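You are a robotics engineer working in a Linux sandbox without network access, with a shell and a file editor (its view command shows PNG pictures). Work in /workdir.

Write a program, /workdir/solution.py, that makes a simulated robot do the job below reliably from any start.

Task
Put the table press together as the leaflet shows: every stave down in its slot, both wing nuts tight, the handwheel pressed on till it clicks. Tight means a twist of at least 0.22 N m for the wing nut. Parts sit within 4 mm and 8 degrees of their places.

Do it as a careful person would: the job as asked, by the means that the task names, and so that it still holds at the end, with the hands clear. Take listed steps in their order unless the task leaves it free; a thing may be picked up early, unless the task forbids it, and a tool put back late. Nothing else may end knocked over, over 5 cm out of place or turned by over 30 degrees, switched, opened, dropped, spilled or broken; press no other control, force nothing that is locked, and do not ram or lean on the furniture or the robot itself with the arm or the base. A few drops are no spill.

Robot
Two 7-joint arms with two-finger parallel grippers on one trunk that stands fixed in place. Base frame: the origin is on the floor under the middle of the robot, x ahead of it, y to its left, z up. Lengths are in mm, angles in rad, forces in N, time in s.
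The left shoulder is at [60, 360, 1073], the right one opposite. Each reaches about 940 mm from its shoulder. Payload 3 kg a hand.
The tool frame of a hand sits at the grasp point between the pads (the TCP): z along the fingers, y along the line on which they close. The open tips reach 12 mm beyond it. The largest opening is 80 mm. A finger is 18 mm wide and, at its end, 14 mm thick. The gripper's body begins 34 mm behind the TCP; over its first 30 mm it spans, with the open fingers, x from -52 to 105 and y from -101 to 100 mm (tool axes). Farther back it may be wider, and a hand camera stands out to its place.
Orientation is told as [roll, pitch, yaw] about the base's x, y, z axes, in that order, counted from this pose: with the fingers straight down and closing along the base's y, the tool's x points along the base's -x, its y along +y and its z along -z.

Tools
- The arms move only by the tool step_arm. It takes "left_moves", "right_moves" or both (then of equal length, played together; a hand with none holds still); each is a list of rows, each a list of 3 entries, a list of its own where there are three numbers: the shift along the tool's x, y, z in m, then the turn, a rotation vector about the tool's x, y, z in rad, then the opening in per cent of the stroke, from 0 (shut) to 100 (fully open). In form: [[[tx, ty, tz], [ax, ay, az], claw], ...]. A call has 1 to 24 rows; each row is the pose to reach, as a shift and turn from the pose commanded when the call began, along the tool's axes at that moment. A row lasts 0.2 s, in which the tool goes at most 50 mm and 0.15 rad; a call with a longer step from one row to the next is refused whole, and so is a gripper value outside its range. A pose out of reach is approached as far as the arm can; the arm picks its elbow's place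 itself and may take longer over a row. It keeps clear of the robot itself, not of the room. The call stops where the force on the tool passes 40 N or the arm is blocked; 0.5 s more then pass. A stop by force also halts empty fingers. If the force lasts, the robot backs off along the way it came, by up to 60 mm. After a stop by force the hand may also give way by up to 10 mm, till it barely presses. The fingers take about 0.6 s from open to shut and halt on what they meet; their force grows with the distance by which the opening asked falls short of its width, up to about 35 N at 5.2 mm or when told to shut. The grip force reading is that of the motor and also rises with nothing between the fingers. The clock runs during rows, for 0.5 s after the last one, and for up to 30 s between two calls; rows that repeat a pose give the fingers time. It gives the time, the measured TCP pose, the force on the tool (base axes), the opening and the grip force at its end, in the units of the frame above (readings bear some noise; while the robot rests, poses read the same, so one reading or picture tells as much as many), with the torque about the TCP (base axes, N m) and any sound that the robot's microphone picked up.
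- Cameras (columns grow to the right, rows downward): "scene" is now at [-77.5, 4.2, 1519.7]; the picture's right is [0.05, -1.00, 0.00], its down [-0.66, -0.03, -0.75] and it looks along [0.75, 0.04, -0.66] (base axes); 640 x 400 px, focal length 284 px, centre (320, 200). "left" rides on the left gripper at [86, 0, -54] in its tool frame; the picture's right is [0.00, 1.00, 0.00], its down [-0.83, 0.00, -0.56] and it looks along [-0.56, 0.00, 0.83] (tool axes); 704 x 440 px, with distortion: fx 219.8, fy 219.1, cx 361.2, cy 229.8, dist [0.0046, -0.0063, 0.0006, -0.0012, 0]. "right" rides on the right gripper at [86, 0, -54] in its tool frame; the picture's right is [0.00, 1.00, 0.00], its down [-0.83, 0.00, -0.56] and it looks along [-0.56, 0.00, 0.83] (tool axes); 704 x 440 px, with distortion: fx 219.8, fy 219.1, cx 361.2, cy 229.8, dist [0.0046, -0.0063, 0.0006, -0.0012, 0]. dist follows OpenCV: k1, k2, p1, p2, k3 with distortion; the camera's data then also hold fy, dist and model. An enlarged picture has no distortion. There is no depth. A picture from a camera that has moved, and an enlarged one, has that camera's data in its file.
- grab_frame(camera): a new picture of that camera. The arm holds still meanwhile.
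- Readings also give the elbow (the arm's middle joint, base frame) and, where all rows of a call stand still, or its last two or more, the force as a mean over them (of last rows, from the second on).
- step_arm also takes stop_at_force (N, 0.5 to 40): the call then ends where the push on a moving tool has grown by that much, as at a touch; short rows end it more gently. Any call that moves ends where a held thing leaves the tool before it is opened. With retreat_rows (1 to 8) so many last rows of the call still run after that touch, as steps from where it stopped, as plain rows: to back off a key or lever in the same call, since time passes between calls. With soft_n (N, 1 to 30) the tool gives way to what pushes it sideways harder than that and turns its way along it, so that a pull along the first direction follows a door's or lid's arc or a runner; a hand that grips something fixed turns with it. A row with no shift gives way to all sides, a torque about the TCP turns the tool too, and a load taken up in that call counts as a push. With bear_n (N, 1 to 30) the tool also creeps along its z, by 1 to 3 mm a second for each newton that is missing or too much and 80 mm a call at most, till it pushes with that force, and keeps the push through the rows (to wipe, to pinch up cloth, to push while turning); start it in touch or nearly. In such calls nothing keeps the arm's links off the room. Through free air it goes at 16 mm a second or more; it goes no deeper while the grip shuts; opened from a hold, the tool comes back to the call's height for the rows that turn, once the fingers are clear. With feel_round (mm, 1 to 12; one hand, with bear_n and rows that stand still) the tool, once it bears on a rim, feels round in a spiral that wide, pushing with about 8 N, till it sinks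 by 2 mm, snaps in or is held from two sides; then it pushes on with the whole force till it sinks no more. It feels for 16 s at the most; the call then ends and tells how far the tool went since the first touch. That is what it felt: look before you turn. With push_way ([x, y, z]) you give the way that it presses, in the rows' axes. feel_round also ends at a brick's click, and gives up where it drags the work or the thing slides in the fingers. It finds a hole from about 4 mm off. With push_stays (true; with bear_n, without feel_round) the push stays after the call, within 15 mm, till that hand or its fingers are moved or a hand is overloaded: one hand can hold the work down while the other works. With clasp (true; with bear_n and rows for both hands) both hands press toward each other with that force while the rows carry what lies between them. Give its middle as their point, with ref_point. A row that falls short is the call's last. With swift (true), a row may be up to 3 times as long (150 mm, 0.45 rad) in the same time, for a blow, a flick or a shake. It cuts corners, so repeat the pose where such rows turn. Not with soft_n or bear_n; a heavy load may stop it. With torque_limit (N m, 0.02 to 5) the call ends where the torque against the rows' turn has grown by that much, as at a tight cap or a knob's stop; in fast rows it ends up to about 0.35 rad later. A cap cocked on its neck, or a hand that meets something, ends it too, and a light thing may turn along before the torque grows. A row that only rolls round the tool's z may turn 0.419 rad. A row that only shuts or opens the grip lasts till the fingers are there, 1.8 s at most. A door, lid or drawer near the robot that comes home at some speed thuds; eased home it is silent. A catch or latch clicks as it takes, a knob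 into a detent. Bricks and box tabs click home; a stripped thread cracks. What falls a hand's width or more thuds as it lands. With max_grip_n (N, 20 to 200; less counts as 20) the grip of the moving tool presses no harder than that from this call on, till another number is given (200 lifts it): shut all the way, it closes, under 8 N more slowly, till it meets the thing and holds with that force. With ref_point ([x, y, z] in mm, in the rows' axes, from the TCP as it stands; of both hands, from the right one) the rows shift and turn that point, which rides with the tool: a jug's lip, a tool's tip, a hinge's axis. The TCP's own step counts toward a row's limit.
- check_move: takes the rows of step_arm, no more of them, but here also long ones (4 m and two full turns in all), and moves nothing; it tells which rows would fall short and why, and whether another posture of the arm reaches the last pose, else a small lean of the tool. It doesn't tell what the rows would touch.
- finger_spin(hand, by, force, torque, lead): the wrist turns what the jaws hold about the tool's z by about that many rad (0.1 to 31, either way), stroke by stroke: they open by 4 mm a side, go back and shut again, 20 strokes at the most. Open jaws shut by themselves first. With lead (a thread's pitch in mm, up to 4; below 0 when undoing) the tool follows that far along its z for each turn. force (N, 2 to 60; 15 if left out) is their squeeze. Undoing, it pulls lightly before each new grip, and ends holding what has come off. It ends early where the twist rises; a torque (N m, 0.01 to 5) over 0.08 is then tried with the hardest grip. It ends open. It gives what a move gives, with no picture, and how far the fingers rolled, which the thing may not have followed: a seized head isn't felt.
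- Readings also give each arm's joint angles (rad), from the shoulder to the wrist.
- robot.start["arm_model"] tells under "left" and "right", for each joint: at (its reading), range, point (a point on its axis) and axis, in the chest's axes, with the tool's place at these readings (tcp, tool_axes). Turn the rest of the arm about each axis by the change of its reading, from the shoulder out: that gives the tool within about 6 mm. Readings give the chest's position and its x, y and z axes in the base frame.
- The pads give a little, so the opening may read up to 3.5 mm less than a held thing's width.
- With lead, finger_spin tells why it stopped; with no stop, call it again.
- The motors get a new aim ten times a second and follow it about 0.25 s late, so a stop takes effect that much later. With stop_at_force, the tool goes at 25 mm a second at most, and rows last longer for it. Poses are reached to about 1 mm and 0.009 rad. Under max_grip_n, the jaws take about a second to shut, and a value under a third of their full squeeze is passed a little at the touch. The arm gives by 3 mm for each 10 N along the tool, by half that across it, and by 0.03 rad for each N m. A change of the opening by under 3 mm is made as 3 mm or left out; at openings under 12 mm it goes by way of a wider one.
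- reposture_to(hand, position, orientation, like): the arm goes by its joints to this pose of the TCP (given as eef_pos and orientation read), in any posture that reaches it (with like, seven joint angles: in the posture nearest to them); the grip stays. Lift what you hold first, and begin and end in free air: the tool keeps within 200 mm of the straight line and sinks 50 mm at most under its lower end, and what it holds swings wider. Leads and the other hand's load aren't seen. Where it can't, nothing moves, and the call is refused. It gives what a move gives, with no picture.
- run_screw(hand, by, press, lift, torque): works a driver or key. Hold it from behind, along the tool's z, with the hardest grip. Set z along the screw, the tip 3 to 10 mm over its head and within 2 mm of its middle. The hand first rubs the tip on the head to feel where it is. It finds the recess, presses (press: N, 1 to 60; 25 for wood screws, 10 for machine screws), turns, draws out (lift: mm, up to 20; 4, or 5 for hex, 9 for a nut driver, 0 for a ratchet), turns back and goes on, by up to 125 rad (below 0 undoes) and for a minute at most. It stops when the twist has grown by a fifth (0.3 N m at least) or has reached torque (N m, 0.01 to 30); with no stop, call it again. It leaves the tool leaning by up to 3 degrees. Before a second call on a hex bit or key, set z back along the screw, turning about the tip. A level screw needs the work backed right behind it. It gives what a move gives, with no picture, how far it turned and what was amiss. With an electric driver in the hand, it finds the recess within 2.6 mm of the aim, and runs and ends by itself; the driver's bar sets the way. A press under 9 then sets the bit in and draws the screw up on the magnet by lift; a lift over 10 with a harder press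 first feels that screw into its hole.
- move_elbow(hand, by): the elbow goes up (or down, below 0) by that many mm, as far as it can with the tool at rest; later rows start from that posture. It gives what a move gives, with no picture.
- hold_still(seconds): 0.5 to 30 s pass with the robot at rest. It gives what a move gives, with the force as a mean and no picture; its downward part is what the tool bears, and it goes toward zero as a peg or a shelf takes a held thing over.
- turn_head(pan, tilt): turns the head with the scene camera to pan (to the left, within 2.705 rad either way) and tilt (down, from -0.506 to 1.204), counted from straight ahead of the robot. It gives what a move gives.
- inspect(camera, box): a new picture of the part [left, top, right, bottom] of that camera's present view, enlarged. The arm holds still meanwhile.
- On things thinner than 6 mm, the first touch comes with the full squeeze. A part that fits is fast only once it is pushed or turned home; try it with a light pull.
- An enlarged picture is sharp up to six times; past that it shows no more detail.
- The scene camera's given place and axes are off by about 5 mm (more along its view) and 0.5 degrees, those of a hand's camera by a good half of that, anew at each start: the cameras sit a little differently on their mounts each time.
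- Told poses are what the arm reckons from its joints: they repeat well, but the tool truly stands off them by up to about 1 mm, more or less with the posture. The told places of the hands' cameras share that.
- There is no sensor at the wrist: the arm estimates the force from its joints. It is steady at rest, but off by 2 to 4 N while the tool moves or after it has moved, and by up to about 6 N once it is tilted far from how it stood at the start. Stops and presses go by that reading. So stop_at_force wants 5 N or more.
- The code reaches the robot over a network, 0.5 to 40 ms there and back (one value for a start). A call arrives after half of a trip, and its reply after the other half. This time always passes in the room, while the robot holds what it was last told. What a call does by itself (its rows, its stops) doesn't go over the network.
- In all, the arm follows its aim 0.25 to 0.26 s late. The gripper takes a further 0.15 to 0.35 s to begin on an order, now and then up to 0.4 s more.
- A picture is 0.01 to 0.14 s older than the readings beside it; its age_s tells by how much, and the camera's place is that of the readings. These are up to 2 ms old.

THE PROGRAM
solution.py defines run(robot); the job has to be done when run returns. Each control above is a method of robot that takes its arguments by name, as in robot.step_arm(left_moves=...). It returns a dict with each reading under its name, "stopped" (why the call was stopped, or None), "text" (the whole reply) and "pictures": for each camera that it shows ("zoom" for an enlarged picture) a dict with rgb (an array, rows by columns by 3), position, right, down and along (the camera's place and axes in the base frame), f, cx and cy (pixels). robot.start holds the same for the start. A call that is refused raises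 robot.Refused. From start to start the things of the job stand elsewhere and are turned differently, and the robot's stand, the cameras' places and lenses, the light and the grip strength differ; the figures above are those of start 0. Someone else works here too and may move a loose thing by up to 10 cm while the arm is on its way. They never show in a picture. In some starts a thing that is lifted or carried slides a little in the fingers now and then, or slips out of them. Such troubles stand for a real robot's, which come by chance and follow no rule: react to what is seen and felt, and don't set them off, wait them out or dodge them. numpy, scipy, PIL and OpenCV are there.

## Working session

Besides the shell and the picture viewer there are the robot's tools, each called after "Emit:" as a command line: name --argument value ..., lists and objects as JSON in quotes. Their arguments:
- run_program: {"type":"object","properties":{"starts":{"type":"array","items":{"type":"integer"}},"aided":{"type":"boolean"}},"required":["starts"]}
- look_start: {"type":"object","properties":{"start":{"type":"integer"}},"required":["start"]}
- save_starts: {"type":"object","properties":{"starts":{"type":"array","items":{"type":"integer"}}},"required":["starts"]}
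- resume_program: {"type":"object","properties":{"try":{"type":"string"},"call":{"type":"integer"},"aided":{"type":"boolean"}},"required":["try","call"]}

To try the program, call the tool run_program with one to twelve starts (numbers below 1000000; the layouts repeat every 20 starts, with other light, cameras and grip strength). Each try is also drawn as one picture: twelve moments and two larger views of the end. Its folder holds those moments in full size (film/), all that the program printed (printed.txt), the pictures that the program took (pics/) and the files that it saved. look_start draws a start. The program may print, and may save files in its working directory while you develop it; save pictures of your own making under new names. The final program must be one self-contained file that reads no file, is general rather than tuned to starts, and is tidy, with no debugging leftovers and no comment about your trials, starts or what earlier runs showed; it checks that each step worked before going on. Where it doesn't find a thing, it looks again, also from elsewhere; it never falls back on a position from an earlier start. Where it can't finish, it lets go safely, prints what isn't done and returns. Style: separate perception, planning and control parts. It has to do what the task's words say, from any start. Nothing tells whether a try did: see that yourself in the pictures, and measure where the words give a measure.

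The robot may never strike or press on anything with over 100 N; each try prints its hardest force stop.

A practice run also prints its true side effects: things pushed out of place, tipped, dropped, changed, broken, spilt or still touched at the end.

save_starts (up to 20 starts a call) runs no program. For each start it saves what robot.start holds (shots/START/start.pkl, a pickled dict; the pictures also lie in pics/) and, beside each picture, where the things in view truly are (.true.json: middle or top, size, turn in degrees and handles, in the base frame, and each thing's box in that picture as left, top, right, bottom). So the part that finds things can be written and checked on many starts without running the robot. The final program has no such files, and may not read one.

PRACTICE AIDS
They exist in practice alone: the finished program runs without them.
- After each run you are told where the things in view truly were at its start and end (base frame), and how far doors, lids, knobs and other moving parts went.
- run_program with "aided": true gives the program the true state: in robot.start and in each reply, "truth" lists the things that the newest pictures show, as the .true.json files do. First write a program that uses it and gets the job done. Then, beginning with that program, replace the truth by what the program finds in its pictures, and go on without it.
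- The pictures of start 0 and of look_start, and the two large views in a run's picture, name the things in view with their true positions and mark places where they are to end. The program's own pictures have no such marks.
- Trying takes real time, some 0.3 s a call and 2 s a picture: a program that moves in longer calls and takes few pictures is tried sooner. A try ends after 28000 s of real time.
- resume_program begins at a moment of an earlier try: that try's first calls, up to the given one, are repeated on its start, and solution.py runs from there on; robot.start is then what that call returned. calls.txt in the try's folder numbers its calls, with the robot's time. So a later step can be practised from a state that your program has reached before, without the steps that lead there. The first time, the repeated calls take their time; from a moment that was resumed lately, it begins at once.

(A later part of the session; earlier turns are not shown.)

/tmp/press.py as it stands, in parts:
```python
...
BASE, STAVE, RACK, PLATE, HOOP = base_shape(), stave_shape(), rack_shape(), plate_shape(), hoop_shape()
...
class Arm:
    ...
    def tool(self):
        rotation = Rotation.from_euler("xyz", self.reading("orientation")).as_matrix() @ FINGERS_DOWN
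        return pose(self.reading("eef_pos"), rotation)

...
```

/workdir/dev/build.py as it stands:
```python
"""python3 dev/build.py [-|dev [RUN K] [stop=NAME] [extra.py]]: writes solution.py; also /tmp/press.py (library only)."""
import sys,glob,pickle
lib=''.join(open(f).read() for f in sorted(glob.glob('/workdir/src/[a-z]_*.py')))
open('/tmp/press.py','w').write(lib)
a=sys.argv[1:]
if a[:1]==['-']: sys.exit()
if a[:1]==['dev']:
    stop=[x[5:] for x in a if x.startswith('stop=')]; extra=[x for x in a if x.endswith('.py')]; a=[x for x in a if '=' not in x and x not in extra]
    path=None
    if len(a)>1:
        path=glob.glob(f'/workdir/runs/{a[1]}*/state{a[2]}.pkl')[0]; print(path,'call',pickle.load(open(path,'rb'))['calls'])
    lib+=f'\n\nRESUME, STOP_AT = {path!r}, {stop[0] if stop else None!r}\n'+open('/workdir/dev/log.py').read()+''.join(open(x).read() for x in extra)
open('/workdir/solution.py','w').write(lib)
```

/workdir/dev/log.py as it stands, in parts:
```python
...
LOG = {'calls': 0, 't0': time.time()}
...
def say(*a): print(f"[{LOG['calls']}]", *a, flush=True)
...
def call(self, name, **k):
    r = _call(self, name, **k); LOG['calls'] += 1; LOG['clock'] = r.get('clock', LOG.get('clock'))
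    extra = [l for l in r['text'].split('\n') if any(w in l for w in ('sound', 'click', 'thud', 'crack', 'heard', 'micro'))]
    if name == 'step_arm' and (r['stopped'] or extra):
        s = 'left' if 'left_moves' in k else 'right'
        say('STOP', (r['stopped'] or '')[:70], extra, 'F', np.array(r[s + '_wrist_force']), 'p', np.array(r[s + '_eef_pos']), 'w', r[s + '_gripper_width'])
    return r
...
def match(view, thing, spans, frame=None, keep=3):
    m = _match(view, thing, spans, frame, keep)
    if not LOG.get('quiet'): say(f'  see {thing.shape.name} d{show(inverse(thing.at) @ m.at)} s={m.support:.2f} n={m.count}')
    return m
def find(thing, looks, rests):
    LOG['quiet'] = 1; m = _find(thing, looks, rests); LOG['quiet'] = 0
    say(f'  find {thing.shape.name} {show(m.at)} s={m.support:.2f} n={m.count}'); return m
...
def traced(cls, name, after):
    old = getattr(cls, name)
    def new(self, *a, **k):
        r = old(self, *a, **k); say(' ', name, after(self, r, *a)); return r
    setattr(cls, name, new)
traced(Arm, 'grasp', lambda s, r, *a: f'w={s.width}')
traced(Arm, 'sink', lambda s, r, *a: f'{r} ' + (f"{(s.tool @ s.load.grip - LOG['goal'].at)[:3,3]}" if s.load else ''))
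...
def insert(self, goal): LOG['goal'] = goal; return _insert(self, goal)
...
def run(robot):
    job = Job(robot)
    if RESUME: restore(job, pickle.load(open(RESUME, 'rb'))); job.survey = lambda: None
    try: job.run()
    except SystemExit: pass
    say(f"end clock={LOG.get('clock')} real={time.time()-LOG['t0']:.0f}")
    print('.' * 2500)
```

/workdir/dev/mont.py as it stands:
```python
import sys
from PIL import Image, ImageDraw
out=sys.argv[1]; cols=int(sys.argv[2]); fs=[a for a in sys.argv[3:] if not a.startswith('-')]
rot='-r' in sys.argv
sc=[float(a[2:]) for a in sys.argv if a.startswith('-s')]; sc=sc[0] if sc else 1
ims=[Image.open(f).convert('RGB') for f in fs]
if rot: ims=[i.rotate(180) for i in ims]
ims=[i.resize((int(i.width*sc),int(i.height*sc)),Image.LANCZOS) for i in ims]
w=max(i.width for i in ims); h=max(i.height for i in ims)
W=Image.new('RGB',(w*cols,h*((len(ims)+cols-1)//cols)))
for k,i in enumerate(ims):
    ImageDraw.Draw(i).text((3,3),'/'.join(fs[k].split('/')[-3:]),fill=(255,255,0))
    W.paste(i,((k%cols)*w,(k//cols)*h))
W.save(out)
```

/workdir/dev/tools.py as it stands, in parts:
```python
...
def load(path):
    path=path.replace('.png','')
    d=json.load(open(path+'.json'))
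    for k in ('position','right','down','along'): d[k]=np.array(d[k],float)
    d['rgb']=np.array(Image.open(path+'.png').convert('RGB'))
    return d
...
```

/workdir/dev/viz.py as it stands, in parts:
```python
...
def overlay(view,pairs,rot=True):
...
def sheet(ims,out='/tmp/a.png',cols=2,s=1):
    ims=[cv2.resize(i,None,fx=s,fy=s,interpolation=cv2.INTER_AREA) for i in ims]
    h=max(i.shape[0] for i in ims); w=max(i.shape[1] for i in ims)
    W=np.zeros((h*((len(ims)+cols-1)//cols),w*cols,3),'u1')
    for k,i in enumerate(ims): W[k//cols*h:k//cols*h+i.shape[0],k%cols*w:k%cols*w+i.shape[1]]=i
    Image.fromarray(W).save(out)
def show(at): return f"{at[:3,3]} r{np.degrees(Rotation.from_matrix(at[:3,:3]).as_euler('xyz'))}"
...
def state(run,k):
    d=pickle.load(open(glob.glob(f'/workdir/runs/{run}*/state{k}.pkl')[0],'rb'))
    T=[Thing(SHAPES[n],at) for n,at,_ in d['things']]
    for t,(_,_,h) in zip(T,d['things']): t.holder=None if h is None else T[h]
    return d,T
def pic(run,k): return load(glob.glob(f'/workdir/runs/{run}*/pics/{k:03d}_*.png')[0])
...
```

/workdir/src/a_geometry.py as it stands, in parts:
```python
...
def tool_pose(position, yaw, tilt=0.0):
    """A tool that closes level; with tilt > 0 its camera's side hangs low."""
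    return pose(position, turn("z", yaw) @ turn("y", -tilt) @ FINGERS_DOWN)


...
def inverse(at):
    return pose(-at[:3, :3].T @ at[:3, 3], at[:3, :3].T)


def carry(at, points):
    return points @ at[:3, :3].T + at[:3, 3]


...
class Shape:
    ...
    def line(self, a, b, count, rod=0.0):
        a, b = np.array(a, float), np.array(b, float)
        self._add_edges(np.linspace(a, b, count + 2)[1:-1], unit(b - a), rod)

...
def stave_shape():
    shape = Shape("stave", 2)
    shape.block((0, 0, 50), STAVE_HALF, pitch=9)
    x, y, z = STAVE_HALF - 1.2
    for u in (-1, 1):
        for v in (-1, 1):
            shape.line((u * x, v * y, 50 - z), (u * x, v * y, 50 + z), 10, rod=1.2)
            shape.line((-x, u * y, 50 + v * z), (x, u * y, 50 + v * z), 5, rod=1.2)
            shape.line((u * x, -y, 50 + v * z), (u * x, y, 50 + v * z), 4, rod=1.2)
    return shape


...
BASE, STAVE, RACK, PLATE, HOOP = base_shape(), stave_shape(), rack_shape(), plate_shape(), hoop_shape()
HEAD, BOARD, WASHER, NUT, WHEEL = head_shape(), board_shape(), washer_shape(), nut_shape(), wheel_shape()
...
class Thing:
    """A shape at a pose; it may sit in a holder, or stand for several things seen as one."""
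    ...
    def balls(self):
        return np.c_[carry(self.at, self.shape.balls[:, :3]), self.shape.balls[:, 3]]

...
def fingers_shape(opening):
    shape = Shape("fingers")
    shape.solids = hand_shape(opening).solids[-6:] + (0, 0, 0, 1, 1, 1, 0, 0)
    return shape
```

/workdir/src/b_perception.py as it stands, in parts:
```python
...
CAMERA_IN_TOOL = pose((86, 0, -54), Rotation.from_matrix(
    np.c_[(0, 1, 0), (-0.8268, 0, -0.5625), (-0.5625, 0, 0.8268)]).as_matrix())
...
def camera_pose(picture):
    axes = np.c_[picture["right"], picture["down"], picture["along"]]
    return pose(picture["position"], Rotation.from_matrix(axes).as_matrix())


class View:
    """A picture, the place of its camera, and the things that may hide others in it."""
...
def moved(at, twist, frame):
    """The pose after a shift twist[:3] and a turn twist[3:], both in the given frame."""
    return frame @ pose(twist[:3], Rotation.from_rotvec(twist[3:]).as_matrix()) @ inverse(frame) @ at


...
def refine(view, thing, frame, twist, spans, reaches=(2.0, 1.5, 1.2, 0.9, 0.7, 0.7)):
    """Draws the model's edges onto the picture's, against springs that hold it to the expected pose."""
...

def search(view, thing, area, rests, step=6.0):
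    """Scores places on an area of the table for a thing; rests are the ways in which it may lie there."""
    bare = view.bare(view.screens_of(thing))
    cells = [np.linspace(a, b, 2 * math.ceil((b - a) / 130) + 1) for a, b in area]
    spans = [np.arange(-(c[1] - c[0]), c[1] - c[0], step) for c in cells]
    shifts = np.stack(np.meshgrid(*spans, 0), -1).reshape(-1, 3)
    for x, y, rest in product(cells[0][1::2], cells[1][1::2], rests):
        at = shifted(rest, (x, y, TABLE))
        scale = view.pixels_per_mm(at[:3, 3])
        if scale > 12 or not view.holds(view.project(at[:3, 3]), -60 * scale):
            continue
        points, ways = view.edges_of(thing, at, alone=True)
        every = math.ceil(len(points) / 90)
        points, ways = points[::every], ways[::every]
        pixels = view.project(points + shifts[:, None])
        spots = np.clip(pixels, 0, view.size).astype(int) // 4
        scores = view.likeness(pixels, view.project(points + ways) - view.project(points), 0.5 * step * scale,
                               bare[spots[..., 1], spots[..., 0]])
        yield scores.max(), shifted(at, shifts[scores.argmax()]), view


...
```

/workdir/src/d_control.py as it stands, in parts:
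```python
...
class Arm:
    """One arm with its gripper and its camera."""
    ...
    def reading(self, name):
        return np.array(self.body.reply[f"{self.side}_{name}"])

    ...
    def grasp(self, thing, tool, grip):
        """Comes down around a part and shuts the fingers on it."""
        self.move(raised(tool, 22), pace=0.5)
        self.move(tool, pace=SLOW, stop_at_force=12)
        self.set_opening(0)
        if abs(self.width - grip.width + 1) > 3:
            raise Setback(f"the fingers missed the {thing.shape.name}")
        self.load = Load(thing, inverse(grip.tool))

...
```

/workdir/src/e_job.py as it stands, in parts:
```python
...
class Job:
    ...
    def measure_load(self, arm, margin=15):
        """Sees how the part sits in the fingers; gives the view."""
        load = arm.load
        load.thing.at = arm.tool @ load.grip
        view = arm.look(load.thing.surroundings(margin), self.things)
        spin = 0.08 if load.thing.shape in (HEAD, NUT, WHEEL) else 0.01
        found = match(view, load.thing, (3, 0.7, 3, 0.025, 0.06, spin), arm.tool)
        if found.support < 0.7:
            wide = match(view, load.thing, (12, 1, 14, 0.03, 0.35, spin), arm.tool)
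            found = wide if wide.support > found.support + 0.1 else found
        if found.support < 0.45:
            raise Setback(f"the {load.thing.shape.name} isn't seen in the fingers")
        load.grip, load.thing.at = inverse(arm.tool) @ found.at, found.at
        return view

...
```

View /workdir/start0/pics/000_scene.png

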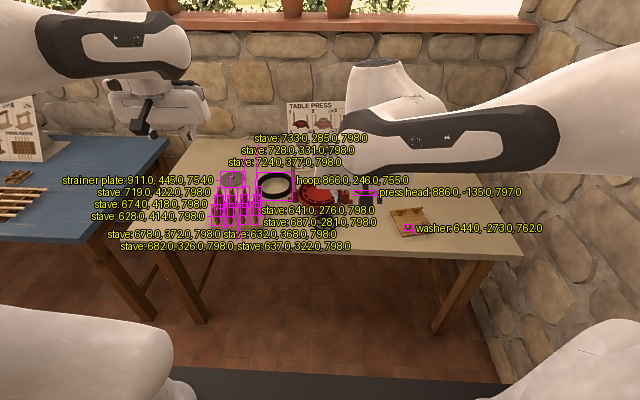

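```bash
cd /workdir && python3 - <<'E'
import re
p='src/b_perception.py'; s=open(p).read()
s=s.replace('''def search(view, thing, area, rests, step=6.0):''','''def match_held(view, thing, tool):
    """The pose of a part in the fingers: where it was, unless the picture clearly shows that it has slid."""
    spin = 0.08 if thing.shape in (HEAD, NUT, WHEEL) else 0.01
    if thing.shape is STAVE:
        found = refine(view, thing, tool, np.zeros(6), np.array([0.6, 0.7, 0.6, 0.025, 0.006, spin]), (0.9, 0.7, 0.7))
    else:
        found = match(view, thing, (3, 0.7, 3, 0.025, 0.06, spin), tool)
    if found.support < 0.85:
        slid = match(view, thing, (12, 1, 14, 0.03, 0.35, spin), tool)
        return slid if slid.support > found.support + 0.1 else found
    return found


def search(view, thing, area, rests, step=6.0):''')
open(p,'w').write(s)
p='src/e_job.py'; s=open(p).read()
a=s.index("        spin = 0.08 if load.thing.shape in"); b=s.index("        if found.support < 0.45:")
s=s[:a]+"        found = match_held(view, load.thing, arm.tool)\n"+s[b:]
open(p,'w').write(s)
p='src/a_geometry.py'; s=open(p).read()
s=s.replace("shape.line((u * x, -y, 50 + v * z), (u * x, y, 50 + v * z), 4, rod=1.2)","shape.line((u * x, -y, 50 + v * z), (u * x, y, 50 + v * z), 6, rod=1.2)")
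open(p,'w').write(s)
p='dev/log.py'; s=open(p).read()
s=s.replace("def find(thing, looks, rests):","""_held = match_held
def match_held(view, thing, tool):
    LOG['quiet'] = 1; m = _held(view, thing, tool); LOG['quiet'] = 0
    say(f'  held {thing.shape.name} d{show(inverse(thing.at) @ m.at)} s={m.support:.2f} n={m.count}', true_of(thing.shape, m.at)); return m
def true_of(shape, at):
    c = carry(at, np.array([0, 0, (shape.balls[:, 2].max() + shape.balls[:, 2].min()) / 2]))
    T = [t for t in LOG.get('truth') or [] if t['name'] == shape.name]
    if not T: return ''
    t = min(T, key=lambda t: np.linalg.norm(t['centre'] - c))
    return f"TRUE-est {t['centre'] - c} " + str({k: v for k, v in t.items() if k not in ('name', 'centre', 'box', 'size', 'boxes')})[:90]
def find(thing, looks, rests):""")
s=s.replace("LOG['clock'] = r.get('clock', LOG.get('clock'))","LOG['clock'] = r.get('clock', LOG.get('clock')); LOG['truth'] = r.get('truth')")
open(p,'w').write(s)
E
python3 dev/build.py - && cat > /tmp/t8.py <<'E'
import sys; sys.path.insert(0,'/workdir/dev')
from viz import *
d,T=state('022',10); ims=[]
for k in (328,330):
    p=pic('023',k); tool=camera_pose(p)@inverse(CAMERA_IN_TOOL)
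    v=View(p,d['arms']['left'][0],[t for t in T if t.holder is T[0]]+[T[0],Thing(fingers_shape(8),tool)])
    st=Thing(STAVE,tool@inverse(tool_pose((0,0,94),0,0)))
    t0=time.time(); m=match_held(v,st,tool); print(show(inverse(st.at)@m.at),m.support,m.count,time.time()-t0)
    ims+=[overlay(v,[(st,m.at)])]
    for tw in ((0,0,4,0,0,0),(3,0,0,0,0,0),(0,0,0,0,.05,0),(0,0,0,0,-.05,0),(0,0,-5,0,.1,0)):
        s2=Thing(STAVE,moved(st.at,np.array(tw,float),tool)); m=match_held(v,s2,tool); print('   ',tw,show(inverse(st.at)@m.at),m.support,m.count)
sheet(ims,cols=2)
E
python3 /tmp/t8.py; python3 dev/build.py dev 022 10
```

```text
[ 0.06 -0.31  0.02] r[-0.26 -0.01 -0.01] 0.785073967374184 42 0.3802018165588379
    (0, 0, 4, 0, 0, 0) [ 1.03 -0.19 -1.32] r[-0.23  0.68 -0.01] 0.8576567695421448 40
    (3, 0, 0, 0, 0, 0) [-1.26 -0.54 -0.42] r[-0.5   1.14 -0.03] 0.883713358375759 42
    (0, 0, 0, 0, 0.05, 0) [-3.87 -0.74  0.44] r[-0.61  1.81 -0.05] 0.8877066348163338 42
    (0, 0, 0, 0, -0.05, 0) [ 0.98 -0.22 -1.26] r[-0.26  0.66 -0.01] 0.8661028600623192 40
    (0, 0, -5, 0, 0.1, 0) [-1.11 -0.53 -0.49] r[-0.5   1.11 -0.05] 0.8747464405538085 42
[ 0.04 -0.26  0.  ] r[-0.2  -0.   -0.01] 0.916268316073194 42 0.011181354522705078
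    (0, 0, 4, 0, 0, 0) [-3.67 -0.27  0.5 ] r[-0.22  1.58 -0.01] 0.9628950963041403 42
    (3, 0, 0, 0, 0, 0) [-3.86 -0.32  0.9 ] r[-0.25  1.32 -0.01] 0.9612001371453813 42
    (0, 0, 0, 0, 0.05, 0) [-3.8 -0.3  0.8] r[-0.24  1.39 -0.02] 0.9655379172376751 42
    (0, 0, 0, 0, -0.05, 0) [-3.8  -0.32  0.82] r[-0.25  1.37 -0.  ] 0.963770896435742 42
    (0, 0, -5, 0, 0.1, 0) [-3.84 -0.36  0.86] r[-0.28  1.36 -0.03] 0.9629114333234587 42
/workdir/runs/022_start0/state10.pkl call 279
```

View /tmp/a.png

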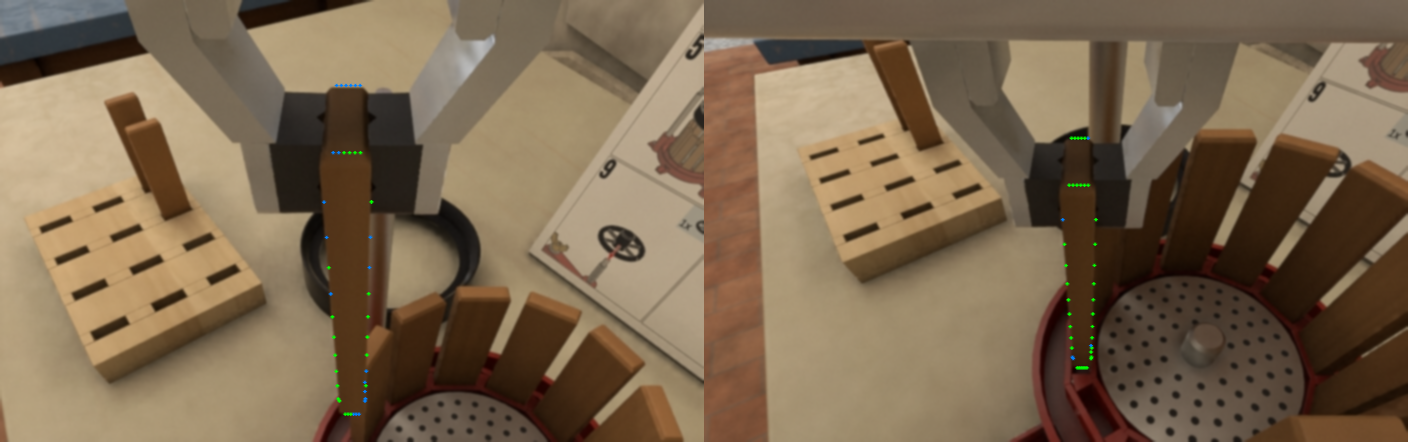

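Emit:
resume_program --try "022_start0" --call 279 --aided true

```text
start 0: the program ran to its end; ended at 464 s after 77 calls; force stops 0; side effects: torchietto hoop is still touched; picture: runs/024_start0/film.png
truly, at the start (base frame, mm): strainer plate middle [911.0, 445.0, 754.0], turned 148.0 degrees; hoop middle [866.0, 246.0, 755.0], turned 92.0 degrees; press head middle [886.0, -135.0, 797.0], turned -103.0 degrees; stave middle [628.0, 414.0, 798.0], turned -85.0 degrees; stave middle [632.0, 368.0, 798.0], turned -85.0 degrees; stave middle [637.0, 322.0, 798.0], turned -85.0 degrees; stave middle [641.0, 276.0, 798.0], turned -85.0 degrees; stave middle [674.0, 418.0, 798.0], turned -85.0 degrees; stave middle [678.0, 372.0, 798.0], turned -85.0 degrees; stave middle [682.0, 326.0, 798.0], turned -85.0 degrees; stave middle [687.0, 281.0, 798.0], turned -85.0 degrees; stave middle [719.0, 422.0, 798.0], turned -85.0 degrees; stave middle [724.0, 377.0, 798.0], turned -85.0 degrees; stave middle [728.0, 331.0, 798.0], turned -85.0 degrees; stave middle [733.0, 285.0, 798.0], turned -85.0 degrees; washer middle [644.0, -273.0, 762.0], turned -77.0 degrees
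truly, at the end (base frame, mm): strainer plate middle [790.0, 50.0, 797.0], turned 162.0 degrees; hoop middle [419.0, 540.0, 1100.0], turned -147.0 degrees; press head middle [886.0, -135.0, 797.0], turned -103.0 degrees; stave middle [821.0, 104.0, 825.0], turned -120.0 degrees; stave middle [844.0, 19.0, 825.0], turned 150.0 degrees; stave middle [844.0, 81.0, 825.0], turned -150.0 degrees; stave middle [853.0, 50.0, 825.0], turned -180.0 degrees; stave middle [759.0, 104.0, 825.0], turned 120.0 degrees; stave middle [790.0, 112.0, 825.0], turned -91.0 degrees; stave middle [790.0, -13.0, 825.0], turned -91.0 degrees; stave middle [821.0, -4.0, 825.0], turned -60.0 degrees; stave middle [727.0, 50.0, 825.0], turned 180.0 degrees; stave middle [736.0, 19.0, 825.0], turned -150.0 degrees; stave middle [736.0, 81.0, 825.0], turned -30.0 degrees; stave middle [759.0, -4.0, 825.0], turned -120.0 degrees; washer middle [644.0, -273.0, 762.0], turned -77.0 degrees
..............................................................................................................................................................................................................................................................................................................................................................................................................................................................................................................................................................................................................................................................................................................................................................................................................................................................................................................................................................................................................................................................................................................................................................................................................................................................................................................................................................................................................................................................................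.....................................................................................................................................................................................................................................................................................................................................................................................................................................................................................................................................................................................................................................................................................................................................................................................................................................................................................................................................................................................................................................................................................................................
```

```bash
cd /workdir && W=220 dev/p 024; sed -i "s/print('.' \* 2500)/print('.' * int(os.environ.get('PAD', 1600)))/" dev/log.py
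```

```text
[279] === 10 the stave at 150 degrees clock=None real=0
[279] plan left stave at [728.3 331.4] tilt 0 lean 0 cost 9 0s
[283]   see rack d[-0.1  0.3  0. ]r[ 0.   0.  -0.1] s=0.80 n=188
[287]   grasp w=8.2
[292]   held stave d[-4.4  0.3  1.5]r[ 0.2  1.8 -0. ] s=0.76 n=41 TRUE-est [ 1.8  2.4 -2.9] {'yaw': -30.0, 'tilt': 0, 'foot_top_z': [895.0, 996.0]}
[294]   held stave d[ 4.9 -0.3 -0.5]r[-0.3 -3.2 -0. ] s=0.96 n=43 TRUE-est [ 0.8  0.4 -1.1] {'yaw': -30.0, 'tilt': 2, 'foot_top_z': [798.0, 899.0]}
[294]   see base d[-0.4  0.   0.2]r[-0. -0. -0.] s=0.83 n=129
[297]   sink False [ 0.7 -0.3  1.1]
[302]   see stave d[ 0.2 -0.2 -1.9]r[ 0.1 -0.3 -0. ] s=0.95 n=41
[302] === 11 the stave at -150 degrees clock=400.7 real=26
[302] plan left stave at [723.8 377.5] tilt 0 lean 0 cost 8 0s
[305]   see rack d[-0.   0.2 -0.1]r[ 0.  -0.   0.1] s=0.83 n=141
[309]   grasp w=8.2
[314]   held stave d[ 0.2  0.1 -1.2]r[-0.1  0.3 -0. ] s=0.95 n=42 TRUE-est [-1.3  0.3  0.3] {'yaw': -150.0, 'tilt': 1, 'foot_top_z': [894.0, 995.0]}
[316]   held stave d[ 0.1 -0.4  0. ]r[-0.2 -0.  -0. ] s=1.00 n=42 TRUE-est [-0.9 -0.2 -0.4] {'yaw': -150.0, 'tilt': 0, 'foot_top_z': [800.0, 900.0]}
[316]   see base d[-0.  -0.3  0. ]r[ 0. -0.  0.] s=0.81 n=133
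[319]   sink False [ 0.5 -0.4 -0.5]
[324]   see stave d[-0.   0.3 -1.7]r[-0.   0.4 -0.3] s=0.98 n=42
[324] === 12 the stave at 180 degrees clock=424.9 real=50
[324] plan left stave at [719.4 423.5] tilt 0 lean 0 cost 6 0s
[327]   see rack d[-0.1  0.3 -0.1]r[ 0. -0. -0.] s=0.85 n=95
[331]   grasp w=8.2
[336]   held stave d[-1.  -0.7 -0.8]r[-0.5  0.2 -0. ] s=0.97 n=42 TRUE-est [-0.2  0.7  0.4] {'yaw': 180.0, 'tilt': 1, 'foot_top_z': [895.0, 995.0]}
[338]   held stave d[ 0.1 -0.1  0.1]r[-0.1 -0.  -0. ] s=0.99 n=32 TRUE-est [-0.8 -0.   0.2] {'yaw': 180.0, 'tilt': 0, 'foot_top_z': [801.0, 901.0]}
[338]   see base d[ 0.2 -0.4 -0. ]r[ 0.  0. -0.] s=0.79 n=102
[341]   sink False [-0.6 -0.2 -0.4]
[346]   see stave d[ 0.  -0.3 -2. ]r[-0.1  0.4 -0.4] s=0.99 n=40
[346] === 13 the hoop clock=449.8 real=74
[346] plan left hoop at [866.1 246.5] tilt 0 lean 0 cost 10 0s
[349]   see hoop d[-0.2 -0.7 -0.9]r[0.1 0.  0. ] s=0.88 n=129
[353] SETBACK the fingers missed the hoop
Gave up: the fingers missed the hoop
[356] end clock=464.5 real=88
```

```bash
cd /workdir && ls runs/024_start0 runs/024_start0/pics | tail -30; tail -8 runs/024_start0/calls.txt | cut -c1-250
```

```text
runs/024_start0/pics:
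315_zoom.json
315_zoom.png
319_zoom.json
319_zoom.png
328_zoom.json
328_zoom.png
331_zoom.json
331_zoom.png
339_zoom.json
339_zoom.png
342_zoom.json
342_zoom.png
352_zoom.json
352_zoom.png
354_zoom.json
354_zoom.png
362_zoom.json
362_zoom.png
365_zoom.json
365_zoom.png
375_zoom.json
375_zoom.png
377_zoom.json
377_zoom.png
385_zoom.json
385_zoom.png
388_zoom.json
388_zoom.png
349 453.1 s inspect
350 454.7 s step_arm
351 455.4 s step_arm
352 457.0 s step_arm
353 458.3 s step_arm
354 458.4 s check_move
355 463.7 s step_arm
356 464.5 s step_arm
```

View /workdir/runs/024_start0/pics/388_zoom.png

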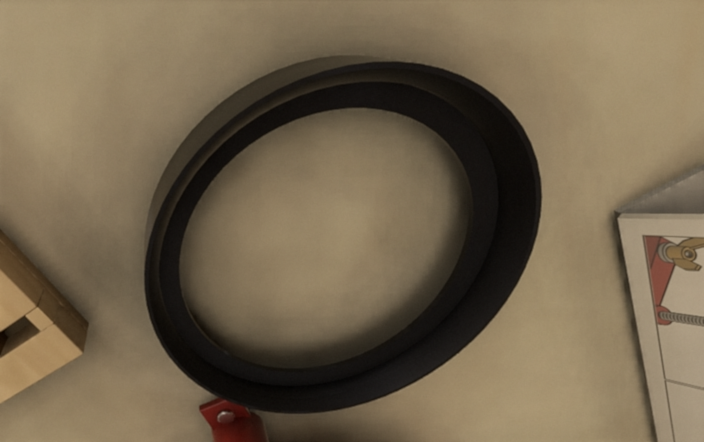

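```bash
cd /workdir && ls runs/024_start0 runs/024_start0/film; python3 dev/mont.py /tmp/a.png 2 $(ls runs/024_start0/film/*.png | tail -2)
```

```text
runs/024_start0:
calls.txt
film
film.png
pics
printed.txt
solution.py
state10.pkl
state11.pkl
state12.pkl
state13.pkl

runs/024_start0/film:
00_370s.png
01_370s.png
02_391s.png
03_391s.png
04_414s.png
05_414s.png
06_439s.png
07_439s.png
08_464s.png
09_464s.png
10_464s.png
11_464s.png
```

```bash
cd /workdir && python3 - <<'E'
p='dev/log.py'; s=open(p).read()
s=s.replace("traced(Arm, 'grasp', lambda s, r, *a: f'w={s.width}')","""_open = Arm.set_opening
def set_opening(self, o, **k):
    _open(self, o, **k)
    if o == 0: say('  shut w=', self.width, 'F', self.reading('wrist_force'))
Arm.set_opening = set_opening""")
open(p,'w').write(s)
p='src/d_control.py'; s=open(p).read()
s=s.replace("if abs(self.width - grip.width + 1) > 3:","if abs(self.width - grip.width + 1) > 3 and thing.shape is not HOOP:")
open(p,'w').write(s)
E
python3 dev/build.py dev 024 13
```

```text
/workdir/runs/024_start0/state13.pkl call 346
```

Emit:
resume_program --try "024_start0" --call 346 --aided true

```text
start 0: the program crashed; ended at 853 s after 257 calls; force stops 0; side effects: none; picture: runs/025_start0/film.png
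truly, at the start (base frame, mm): strainer plate middle [911.0, 445.0, 754.0], turned 148.0 degrees; hoop middle [866.0, 246.0, 755.0], turned 92.0 degrees; press head middle [886.0, -135.0, 797.0], turned -103.0 degrees; stave middle [628.0, 414.0, 798.0], turned -85.0 degrees; stave middle [632.0, 368.0, 798.0], turned -85.0 degrees; stave middle [637.0, 322.0, 798.0], turned -85.0 degrees; stave middle [641.0, 276.0, 798.0], turned -85.0 degrees; stave middle [674.0, 418.0, 798.0], turned -85.0 degrees; stave middle [678.0, 372.0, 798.0], turned -85.0 degrees; stave middle [682.0, 326.0, 798.0], turned -85.0 degrees; stave middle [687.0, 281.0, 798.0], turned -85.0 degrees; stave middle [719.0, 422.0, 798.0], turned -85.0 degrees; stave middle [724.0, 377.0, 798.0], turned -85.0 degrees; stave middle [728.0, 331.0, 798.0], turned -85.0 degrees; stave middle [733.0, 285.0, 798.0], turned -85.0 degrees; washer middle [644.0, -273.0, 762.0], turned -77.0 degrees
truly, at the end (base frame, mm): strainer plate middle [790.0, 50.0, 797.0], turned 162.0 degrees; hoop middle [790.0, 50.0, 876.0], turned 107.0 degrees; press head middle [790.0, 50.0, 955.0], turned -90.0 degrees; stave middle [821.0, 104.0, 825.0], turned -120.0 degrees; stave middle [844.0, 19.0, 825.0], turned 150.0 degrees; stave middle [844.0, 81.0, 825.0], turned -150.0 degrees; stave middle [853.0, 50.0, 825.0], turned -180.0 degrees; stave middle [759.0, 104.0, 825.0], turned 120.0 degrees; stave middle [790.0, 112.0, 825.0], turned -91.0 degrees; stave middle [790.0, -13.0, 825.0], turned -91.0 degrees; stave middle [821.0, -4.0, 825.0], turned -60.0 degrees; stave middle [727.0, 50.0, 825.0], turned 180.0 degrees; stave middle [736.0, 19.0, 825.0], turned -150.0 degrees; stave middle [736.0, 81.0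, 825.0], turned -30.0 degrees; stave middle [759.0, -4.0, 825.0], turned -120.0 degrees; washer middle [790.0, 152.0, 942.0], turned -135.0 degrees
.5  0.1 -0.1]r[-0.  -0.  -0.2] s=0.93 n=136
[576]   shut w= 25.2 F [-0.1 -0.9  2.8]
[579] plan left handwheel at [657.7 -11.7] tilt 10 lean 0 cost 9 1s
[584]   see handwheel d[-0.5 -0.3 -0.1]r[-0.  -0.  14.8] s=0.93 n=138
[588]   shut w= 25.4 F [ 0.4 -0.5  2.6]
[593]   held handwheel d[-0.1  0.6 -0.1]r[0.3 0.2 0.9] s=0.77 n=85 
[595]   held handwheel d[ 0.2  0.3 -0.3]r[ 0.4  0.3 -1.4] s=0.81 n=85 
[595]   see base d[ 0.1  0.1 -0. ]r[-0.  0.  0.] s=0.59 n=15
[598]   sink False [ 0.1 -0.4  1.9]
[599] STOP stopped in row 9 (left hand): the force on the tool changed by as much ['heard: snap'] F [ 2.9 -1.5  3.9] p [ 790.2   49.6 1025.4] w 25.4
[599]   sink True [ 0.9 -0.6 -0.6]
[600] STOP stopped in row 14 (left hand): the force on the tool changed by as muc [] F [-1.9 -1.4  3.2] p [ 790.2   49.7 1025.4] w 25.4
[600]   sink True [ 1.  -0.6 -0.5]
[601] STOP stopped in row 15 (left hand): the force on the tool changed by as muc [] F [-4.1  0.2  4.8] p [ 790.1   49.7 1025.4] w 25.5
[601]   sink True [ 1.  -0.6 -0.5]
[601] SETBACK the handwheel doesn't click
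Gave up: the handwheel doesn't click
[603] STOP stopped in row 3 (left hand): the held thing left the tool; the comman [] F [-0.1 -1.7  2.2] p [ 722.7  127.9 1041.9] w 0.0
[603] SETBACK the handwheel slipped out of the fingers
Traceback (most recent call last):
  File "solution.py", line 1758, in run
    try: job.run()
         ~~~~~~~^^
  File "solution.py", line 1667, in run
    self.use(None)
    ~~~~~~~~^^^^^^
  File "solution.py", line 1436, in use
    arm.travel(self.things, PARKS[arm.side])
    ~~~~~~~~~~^^^^^^^^^^^^^^^^^^^^^^^^^^^^^^
  File "solution.py", line 1287, in travel
    return self.move(*corners)
           ~~~~~~~~~^^^^^^^^^^
  File "solution.py", line 1276, in move
    if self.glide(*corners, pace=pace, **options):
       ~~~~~~~~~~^^^^^^^^^^^^^^^^^^^^^^^^^^^^^^^^
  File "solution.py", line 1272, in glide
    return self.play(sampled(self.side, [self.aim, *corners], 48 * pace, 0.14 * pace), **options)
           ~~~~~~~~~^^^^^^^^^^^^^^^^^^^^^^^^^^^^^^^^^^^^^^^^^^^^^^^^^^^^^^^^^^^^^^^^^^^^^^^^^^^^^
  File "solution.py", line 1261, in play
    raise Setback(f"the {self.load.thing.shape.name} slipped out of the fingers")
<run_path>.Setback: the handwheel slipped out of the fingers
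```

```bash
cd /workdir && W=220 dev/p 025
```

```text
[346] === 13 the hoop clock=None real=66
[346] plan left hoop at [866.1 246.5] tilt 0 lean 0 cost 10 1s
[349]   see hoop d[-0.3 -0.7 -0.9]r[0.1 0.  0. ] s=0.89 n=129
[353]   shut w= 6.0 F [-1.  -1.6  3.2]
[358]   held hoop d[ 0.2  1.2 -3.4]r[ 2.1 -0.2 -0. ] s=0.77 n=98 TRUE-est [-1.3  0.8 -3.2] {'yaw': 107.0, 'tilt': 2, 'foot_top_z': [914.0, 954.0]}
[360]   held hoop d[-0.   0.9  0.6]r[ 0.5  0.2 -0. ] s=0.86 n=101 TRUE-est [-1.2 -0.2 -3.4] {'yaw': 107.0, 'tilt': 1, 'foot_top_z': [881.0, 914.0]}
[360]   see base d[-0.  -0.3 -0.1]r[ 0. -0.  0.] s=0.72 n=192
[363]   sink False [-0.1 -0.4 -0.2]
[368]   see hoop d[-0.3 -0.1 -0.6]r[ 0.1 -0.  -0. ] s=0.87 n=130
[368] === 14 the press head clock=474.8 real=95
[368] plan right press head at [ 885.4 -133.8] tilt 30 lean 0 cost 11 0s
[373]   see press head d[ 0.1 -0.1  0. ]r[0.  0.  0.1] s=0.94 n=142
[377]   shut w= 13.8 F [-4.1  1.   3. ]
[382]   held press head d[-1.4 -0.4  1. ]r[-0.   0.7  0.3] s=0.76 n=117 TRUE-est [ 0.1 -1.  -4.4] {'yaw': -90.0, 'tilt': 0, 'foot_top_z': [961.0, 1076.0]}
[384]   held press head d[-0.   0.2 -0. ]r[ 0.1 -0.  -0. ] s=0.83 n=117 TRUE-est [ 0.3 -0.9 -4.4] {'yaw': -90.0, 'tilt': 0, 'foot_top_z': [933.0, 1049.0]}
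[384]   see base d[-0.2 -0.  -0. ]r[-0. -0.  0.] s=0.43 n=46
[387] STOP stopped in row 15 (right hand): the force on the tool changed by as mu [] F [-3.  -0.8 -0.6] p [ 790.6   50.2 1002.2] w 13.8
[387]   sink True [ 0.1 -0.4 15.9]
[388]   wiggle (1.0,)
[389]   sink False [-1.  -0.6  0.2]
[394]   see press head d[-0.9 -0.5 -0.1]r[-0.1  0.   0.1] s=0.91 n=126
[394] === 15 the left washer clock=516.2 real=132
[394] plan left washer at [ 644.  -272.2] tilt 35 lean 0 cost 23 0s
[399]   see board d[ 0.2 -0.4 -0.4]r[ 0.  -0.1 -0.1] s=0.80 n=421
[403]   shut w= 25.0 F [-0.1 -0.1  2. ]
[408]   held washer d[-0.9  0.2 -0.6]r[1.1 0.5 0.6] s=0.93 n=53 TRUE-est [-0.6 -0.1 -2.5] {'yaw': -135.0, 'tilt': 1, 'foot_top_z': [984.0, 988.0]}
[410]   held washer d[-0.2  0.   0.5]r[ 0.2 -0.   0.1] s=0.93 n=53 TRUE-est [ 0.1 -0.3 -2.6] {'yaw': -135.0, 'tilt': 1, 'foot_top_z': [962.0, 966.0]}
[410]   see base d[ 0.1  0.1 -0.2]r[-0.  0. -0.] s=0.85 n=18
[413]   sink False [ 0.3 -0.1 -0.3]
[418]   see washer d[-0.2  0.1 -0.8]r[ 0. -0. -0.] s=1.00 n=41
[418] === 16 the right washer clock=548.1 real=162
[418] plan right washer at [ 658.1 -335. ] tilt 10 lean 0 cost 17 1s
[423]   see board d[-1.   0.3 -0.3]r[ 0.  -0.   0.2] s=0.85 n=350
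[427]   shut w= 24.9 F [-1.  -1.1  2.4]
[432]   held washer d[0.1 0.7 1. ]r[0.9 0.1 0.1] s=0.97 n=52 TRUE-est [  0.8 203.4 -49.9] {'yaw': -135.0, 'tilt': 0, 'foot_top_z': [940.0, 944.0]}
[434]   held washer d[ 0.2  0.1 -0.2]r[ 0.2 -0.   0. ] s=0.95 n=52 TRUE-est [  0.3 203.  -25.2] {'yaw': -135.0, 'tilt': 0, 'foot_top_z': [940.0, 944.0]}
[434]   see base d[-1.  -0.2 -0.1]r[ 0. -0. -0.] s=0.75 n=40
[437]   sink False [-0.8  0.2 -1. ]
[442]   see washer d[ 0.4  0.4 -0.1]r[-0.1 -0.   0. ] s=0.84 n=62
[442] === 17 the left wing nut clock=575.0 real=188
[442] plan right wing nut at [ 725.5 -319.7] tilt 35 lean 0 cost 21 0s
[445]   see board d[ 0.1  0.5 -0.3]r[ 0.  -0.  -0.1] s=0.94 n=285
[449]   shut w= 17.1 F [-0.9  1.3 -0.7]
[454]   held wing nut d[-1.1  0.5  0.8]r[ 0.4 -0.2 -1.6] s=0.85 n=70 
[456]   held wing nut d[-0.4 -0.1 -0.1]r[-0.3 -0.  -0.2] s=0.92 n=70 
[456]   see base d[-0.6  0.3 -0. ]r[-0.  -0.   0.1] s=0.87 n=14
[459]   sink False [-0.2  0.2  2.8]
[462]   sink False [0.8 0.3 3.4]
[465] STOP stopped in row 6 (right hand): the force on the tool changed by as muc [] F [-1.7  1.9  2.6] p [790.7 153.9 967.5] w 17.1
[465]   sink True [-0.8 -0.   0.8]
[470]   see wing nut d[-0.7  0.8  7.1]r[0.7 0.1 0.2] s=0.92 n=105
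[482] STOP stopped in row 6 (left hand): the force on the tool changed by as much [] F [-0.2 -0.8  2.2] p [793.9 179.6 966. ] w 0.0
[486]   see wing nut d[-0.1  0.4 -0.8]r[ 0.2  0.6 -6.3] s=0.90 n=93
[489]   twist_about 0.22 w=23.0
[490]   twist_about 0.13 w=23.0
[491]   twist_about 0.10 w=23.0
[492]   twist_about -0.01 w=23.0
[493]   twist_about 0.14 w=23.0
[494]   twist_about -0.08 w=23.0
[495]   twist_about 0.06 w=23.2
[496]   twist_about 0.04 w=23.8
[497]   twist_about 0.16 w=21.7
[498]   twist_about 0.34 w=22.2
[499]   twist_about 0.57 w=22.9
[500]   twist_about 0.10 w=23.3
[501]   twist_about 0.40 w=24.4
[502]   twist_about 0.56 w=26.3
[503]   twist_about 0.89 w=27.5
[508]   see wing nut d[ 0.3  0.5 -0.1]r[ -0.4  -0.6 -34.5] s=0.89 n=97
[508] === 18 the right wing nut clock=690.3 real=300
[508] plan right wing nut at [ 711.5 -256.7] tilt 5 lean 0 cost 11 0s
[513]   see board d[-0.3 -0.3 -0.4]r[-0. -0.  0.] s=0.79 n=188
[517]   shut w= 17.1 F [-0.9 -0.2  2.1]
[522]   held wing nut d[-1.9  0.8  0.1]r[ 0.2 -0.1 -0.6] s=0.92 n=87 
[524]   held wing nut d[ 0.  -0.1  0.4]r[-0.1  0.1 -0.4] s=0.94 n=83 
[524]   see base d[-0.3  0.3  0. ]r[-0. -0.  0.] s=0.70 n=45
[527] STOP stopped in row 6 (right hand): the force on the tool changed by as muc [] F [-0.1 -1.5  1.3] p [791.3 -50.9 967.4] w 17.1
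[527]   sink True [-0.8  0.   0.9]
[532]   see wing nut d[-0.7  0.4  7. ]r[0.4 0.  0.3] s=0.86 n=109
[542] STOP stopped in row 6 (right hand): the force on the tool changed by as muc [] F [-2.6  0.3  2.4] p [799.7 -29.5 966. ] w 0.0
[546]   see wing nut d[-1.   0.2 -0.9]r[ 0.5 -0.  -4.7] s=0.89 n=91
[550]   twist_about 0.18 w=23.0
[551]   twist_about 0.02 w=23.0
[552]   twist_about -0.01 w=23.0
[553]   twist_about 0.08 w=23.0
[554]   twist_about 0.11 w=23.0
[555]   twist_about 0.06 w=23.4
[556]   twist_about 0.22 w=23.8
[557]   twist_about 0.23 w=24.1
[558]   twist_about 0.23 w=21.4
[559]   twist_about 0.40 w=21.7
[560]   twist_about 0.45 w=22.2
[561]   twist_about 0.45 w=22.7
[562]   twist_about 0.68 w=23.1
[563]   twist_about 0.59 w=24.2
[564]   twist_about 0.80 w=25.6
[569]   see wing nut d[-0.8 -0.   0.1]r[  0.1  -0.3 -37.2] s=0.88 n=95
[569] === 19 the handwheel clock=796.1 real=392
[569] plan right handwheel at [658.4  27.1] tilt 5 lean 0 cost 4 DRAG [658.4 -12.9 741.1]r[ 0.   0.  32.9] 3s
[572]   see handwheel d[-0.5  0.1 -0.1]r[-0.  -0.  -0.2] s=0.93 n=136
[576]   shut w= 25.2 F [-0.1 -0.9  2.8]
[579] plan left handwheel at [657.7 -11.7] tilt 10 lean 0 cost 9 1s
[584]   see handwheel d[-0.5 -0.3 -0.1]r[-0.  -0.  14.8] s=0.93 n=138
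[588]   shut w= 25.4 F [ 0.4 -0.5  2.6]
[593]   held handwheel d[-0.1  0.6 -0.1]r[0.3 0.2 0.9] s=0.77 n=85 
[595]   held handwheel d[ 0.2  0.3 -0.3]r[ 0.4  0.3 -1.4] s=0.81 n=85 
[595]   see base d[ 0.1  0.1 -0. ]r[-0.  0.  0.] s=0.59 n=15
[598]   sink False [ 0.1 -0.4  1.9]
[599] STOP stopped in row 9 (left hand): the force on the tool changed by as much ['heard: snap'] F [ 2.9 -1.5  3.9] p [ 790.2   49.6 1025.4] w 25.4
[599]   sink True [ 0.9 -0.6 -0.6]
[600] STOP stopped in row 14 (left hand): the force on the tool changed by as muc [] F [-1.9 -1.4  3.2] p [ 790.2   49.7 1025.4] w 25.4
[600]   sink True [ 1.  -0.6 -0.5]
[601] STOP stopped in row 15 (left hand): the force on the tool changed by as muc [] F [-4.1  0.2  4.8] p [ 790.1   49.7 1025.4] w 25.5
[601]   sink True [ 1.  -0.6 -0.5]
[601] SETBACK the handwheel doesn't click
Gave up: the handwheel doesn't click
[603] STOP stopped in row 3 (left hand): the held thing left the tool; the comman [] F [-0.1 -1.7  2.2] p [ 722.7  127.9 1041.9] w 0.0
[603] SETBACK the handwheel slipped out of the fingers
Traceback (most recent call last):
  File "solution.py", line 1758, in run
    try: job.run()
         ~~~~~~~^^
  File "solution.py", line 1667, in run
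    self.use(None)
    ~~~~~~~~^^^^^^
  File "solution.py", line 1436, in use
    arm.travel(self.things, PARKS[arm.side])
    ~~~~~~~~~~^^^^^^^^^^^^^^^^^^^^^^^^^^^^^^
  File "solution.py", line 1287, in travel
    return self.move(*corners)
           ~~~~~~~~~^^^^^^^^^^
  File "solution.py", line 1276, in move
    if self.glide(*corners, pace=pace, **options):
       ~~~~~~~~~~^^^^^^^^^^^^^^^^^^^^^^^^^^^^^^^^
  File "solution.py", line 1272, in glide
    return self.play(sampled(self.side, [self.aim, *corners], 48 * pace, 0.14 * pace), **options)
           ~~~~~~~~~^^^^^^^^^^^^^^^^^^^^^^^^^^^^^^^^^^^^^^^^^^^^^^^^^^^^^^^^^^^^^^^^^^^^^^^^^^^^^
  File "solution.py", line 1261, in play
    raise Setback(f"the {self.load.thing.shape.name} slipped out of the fingers")
<run_path>.Setback: the handwheel slipped out of the fingers
```

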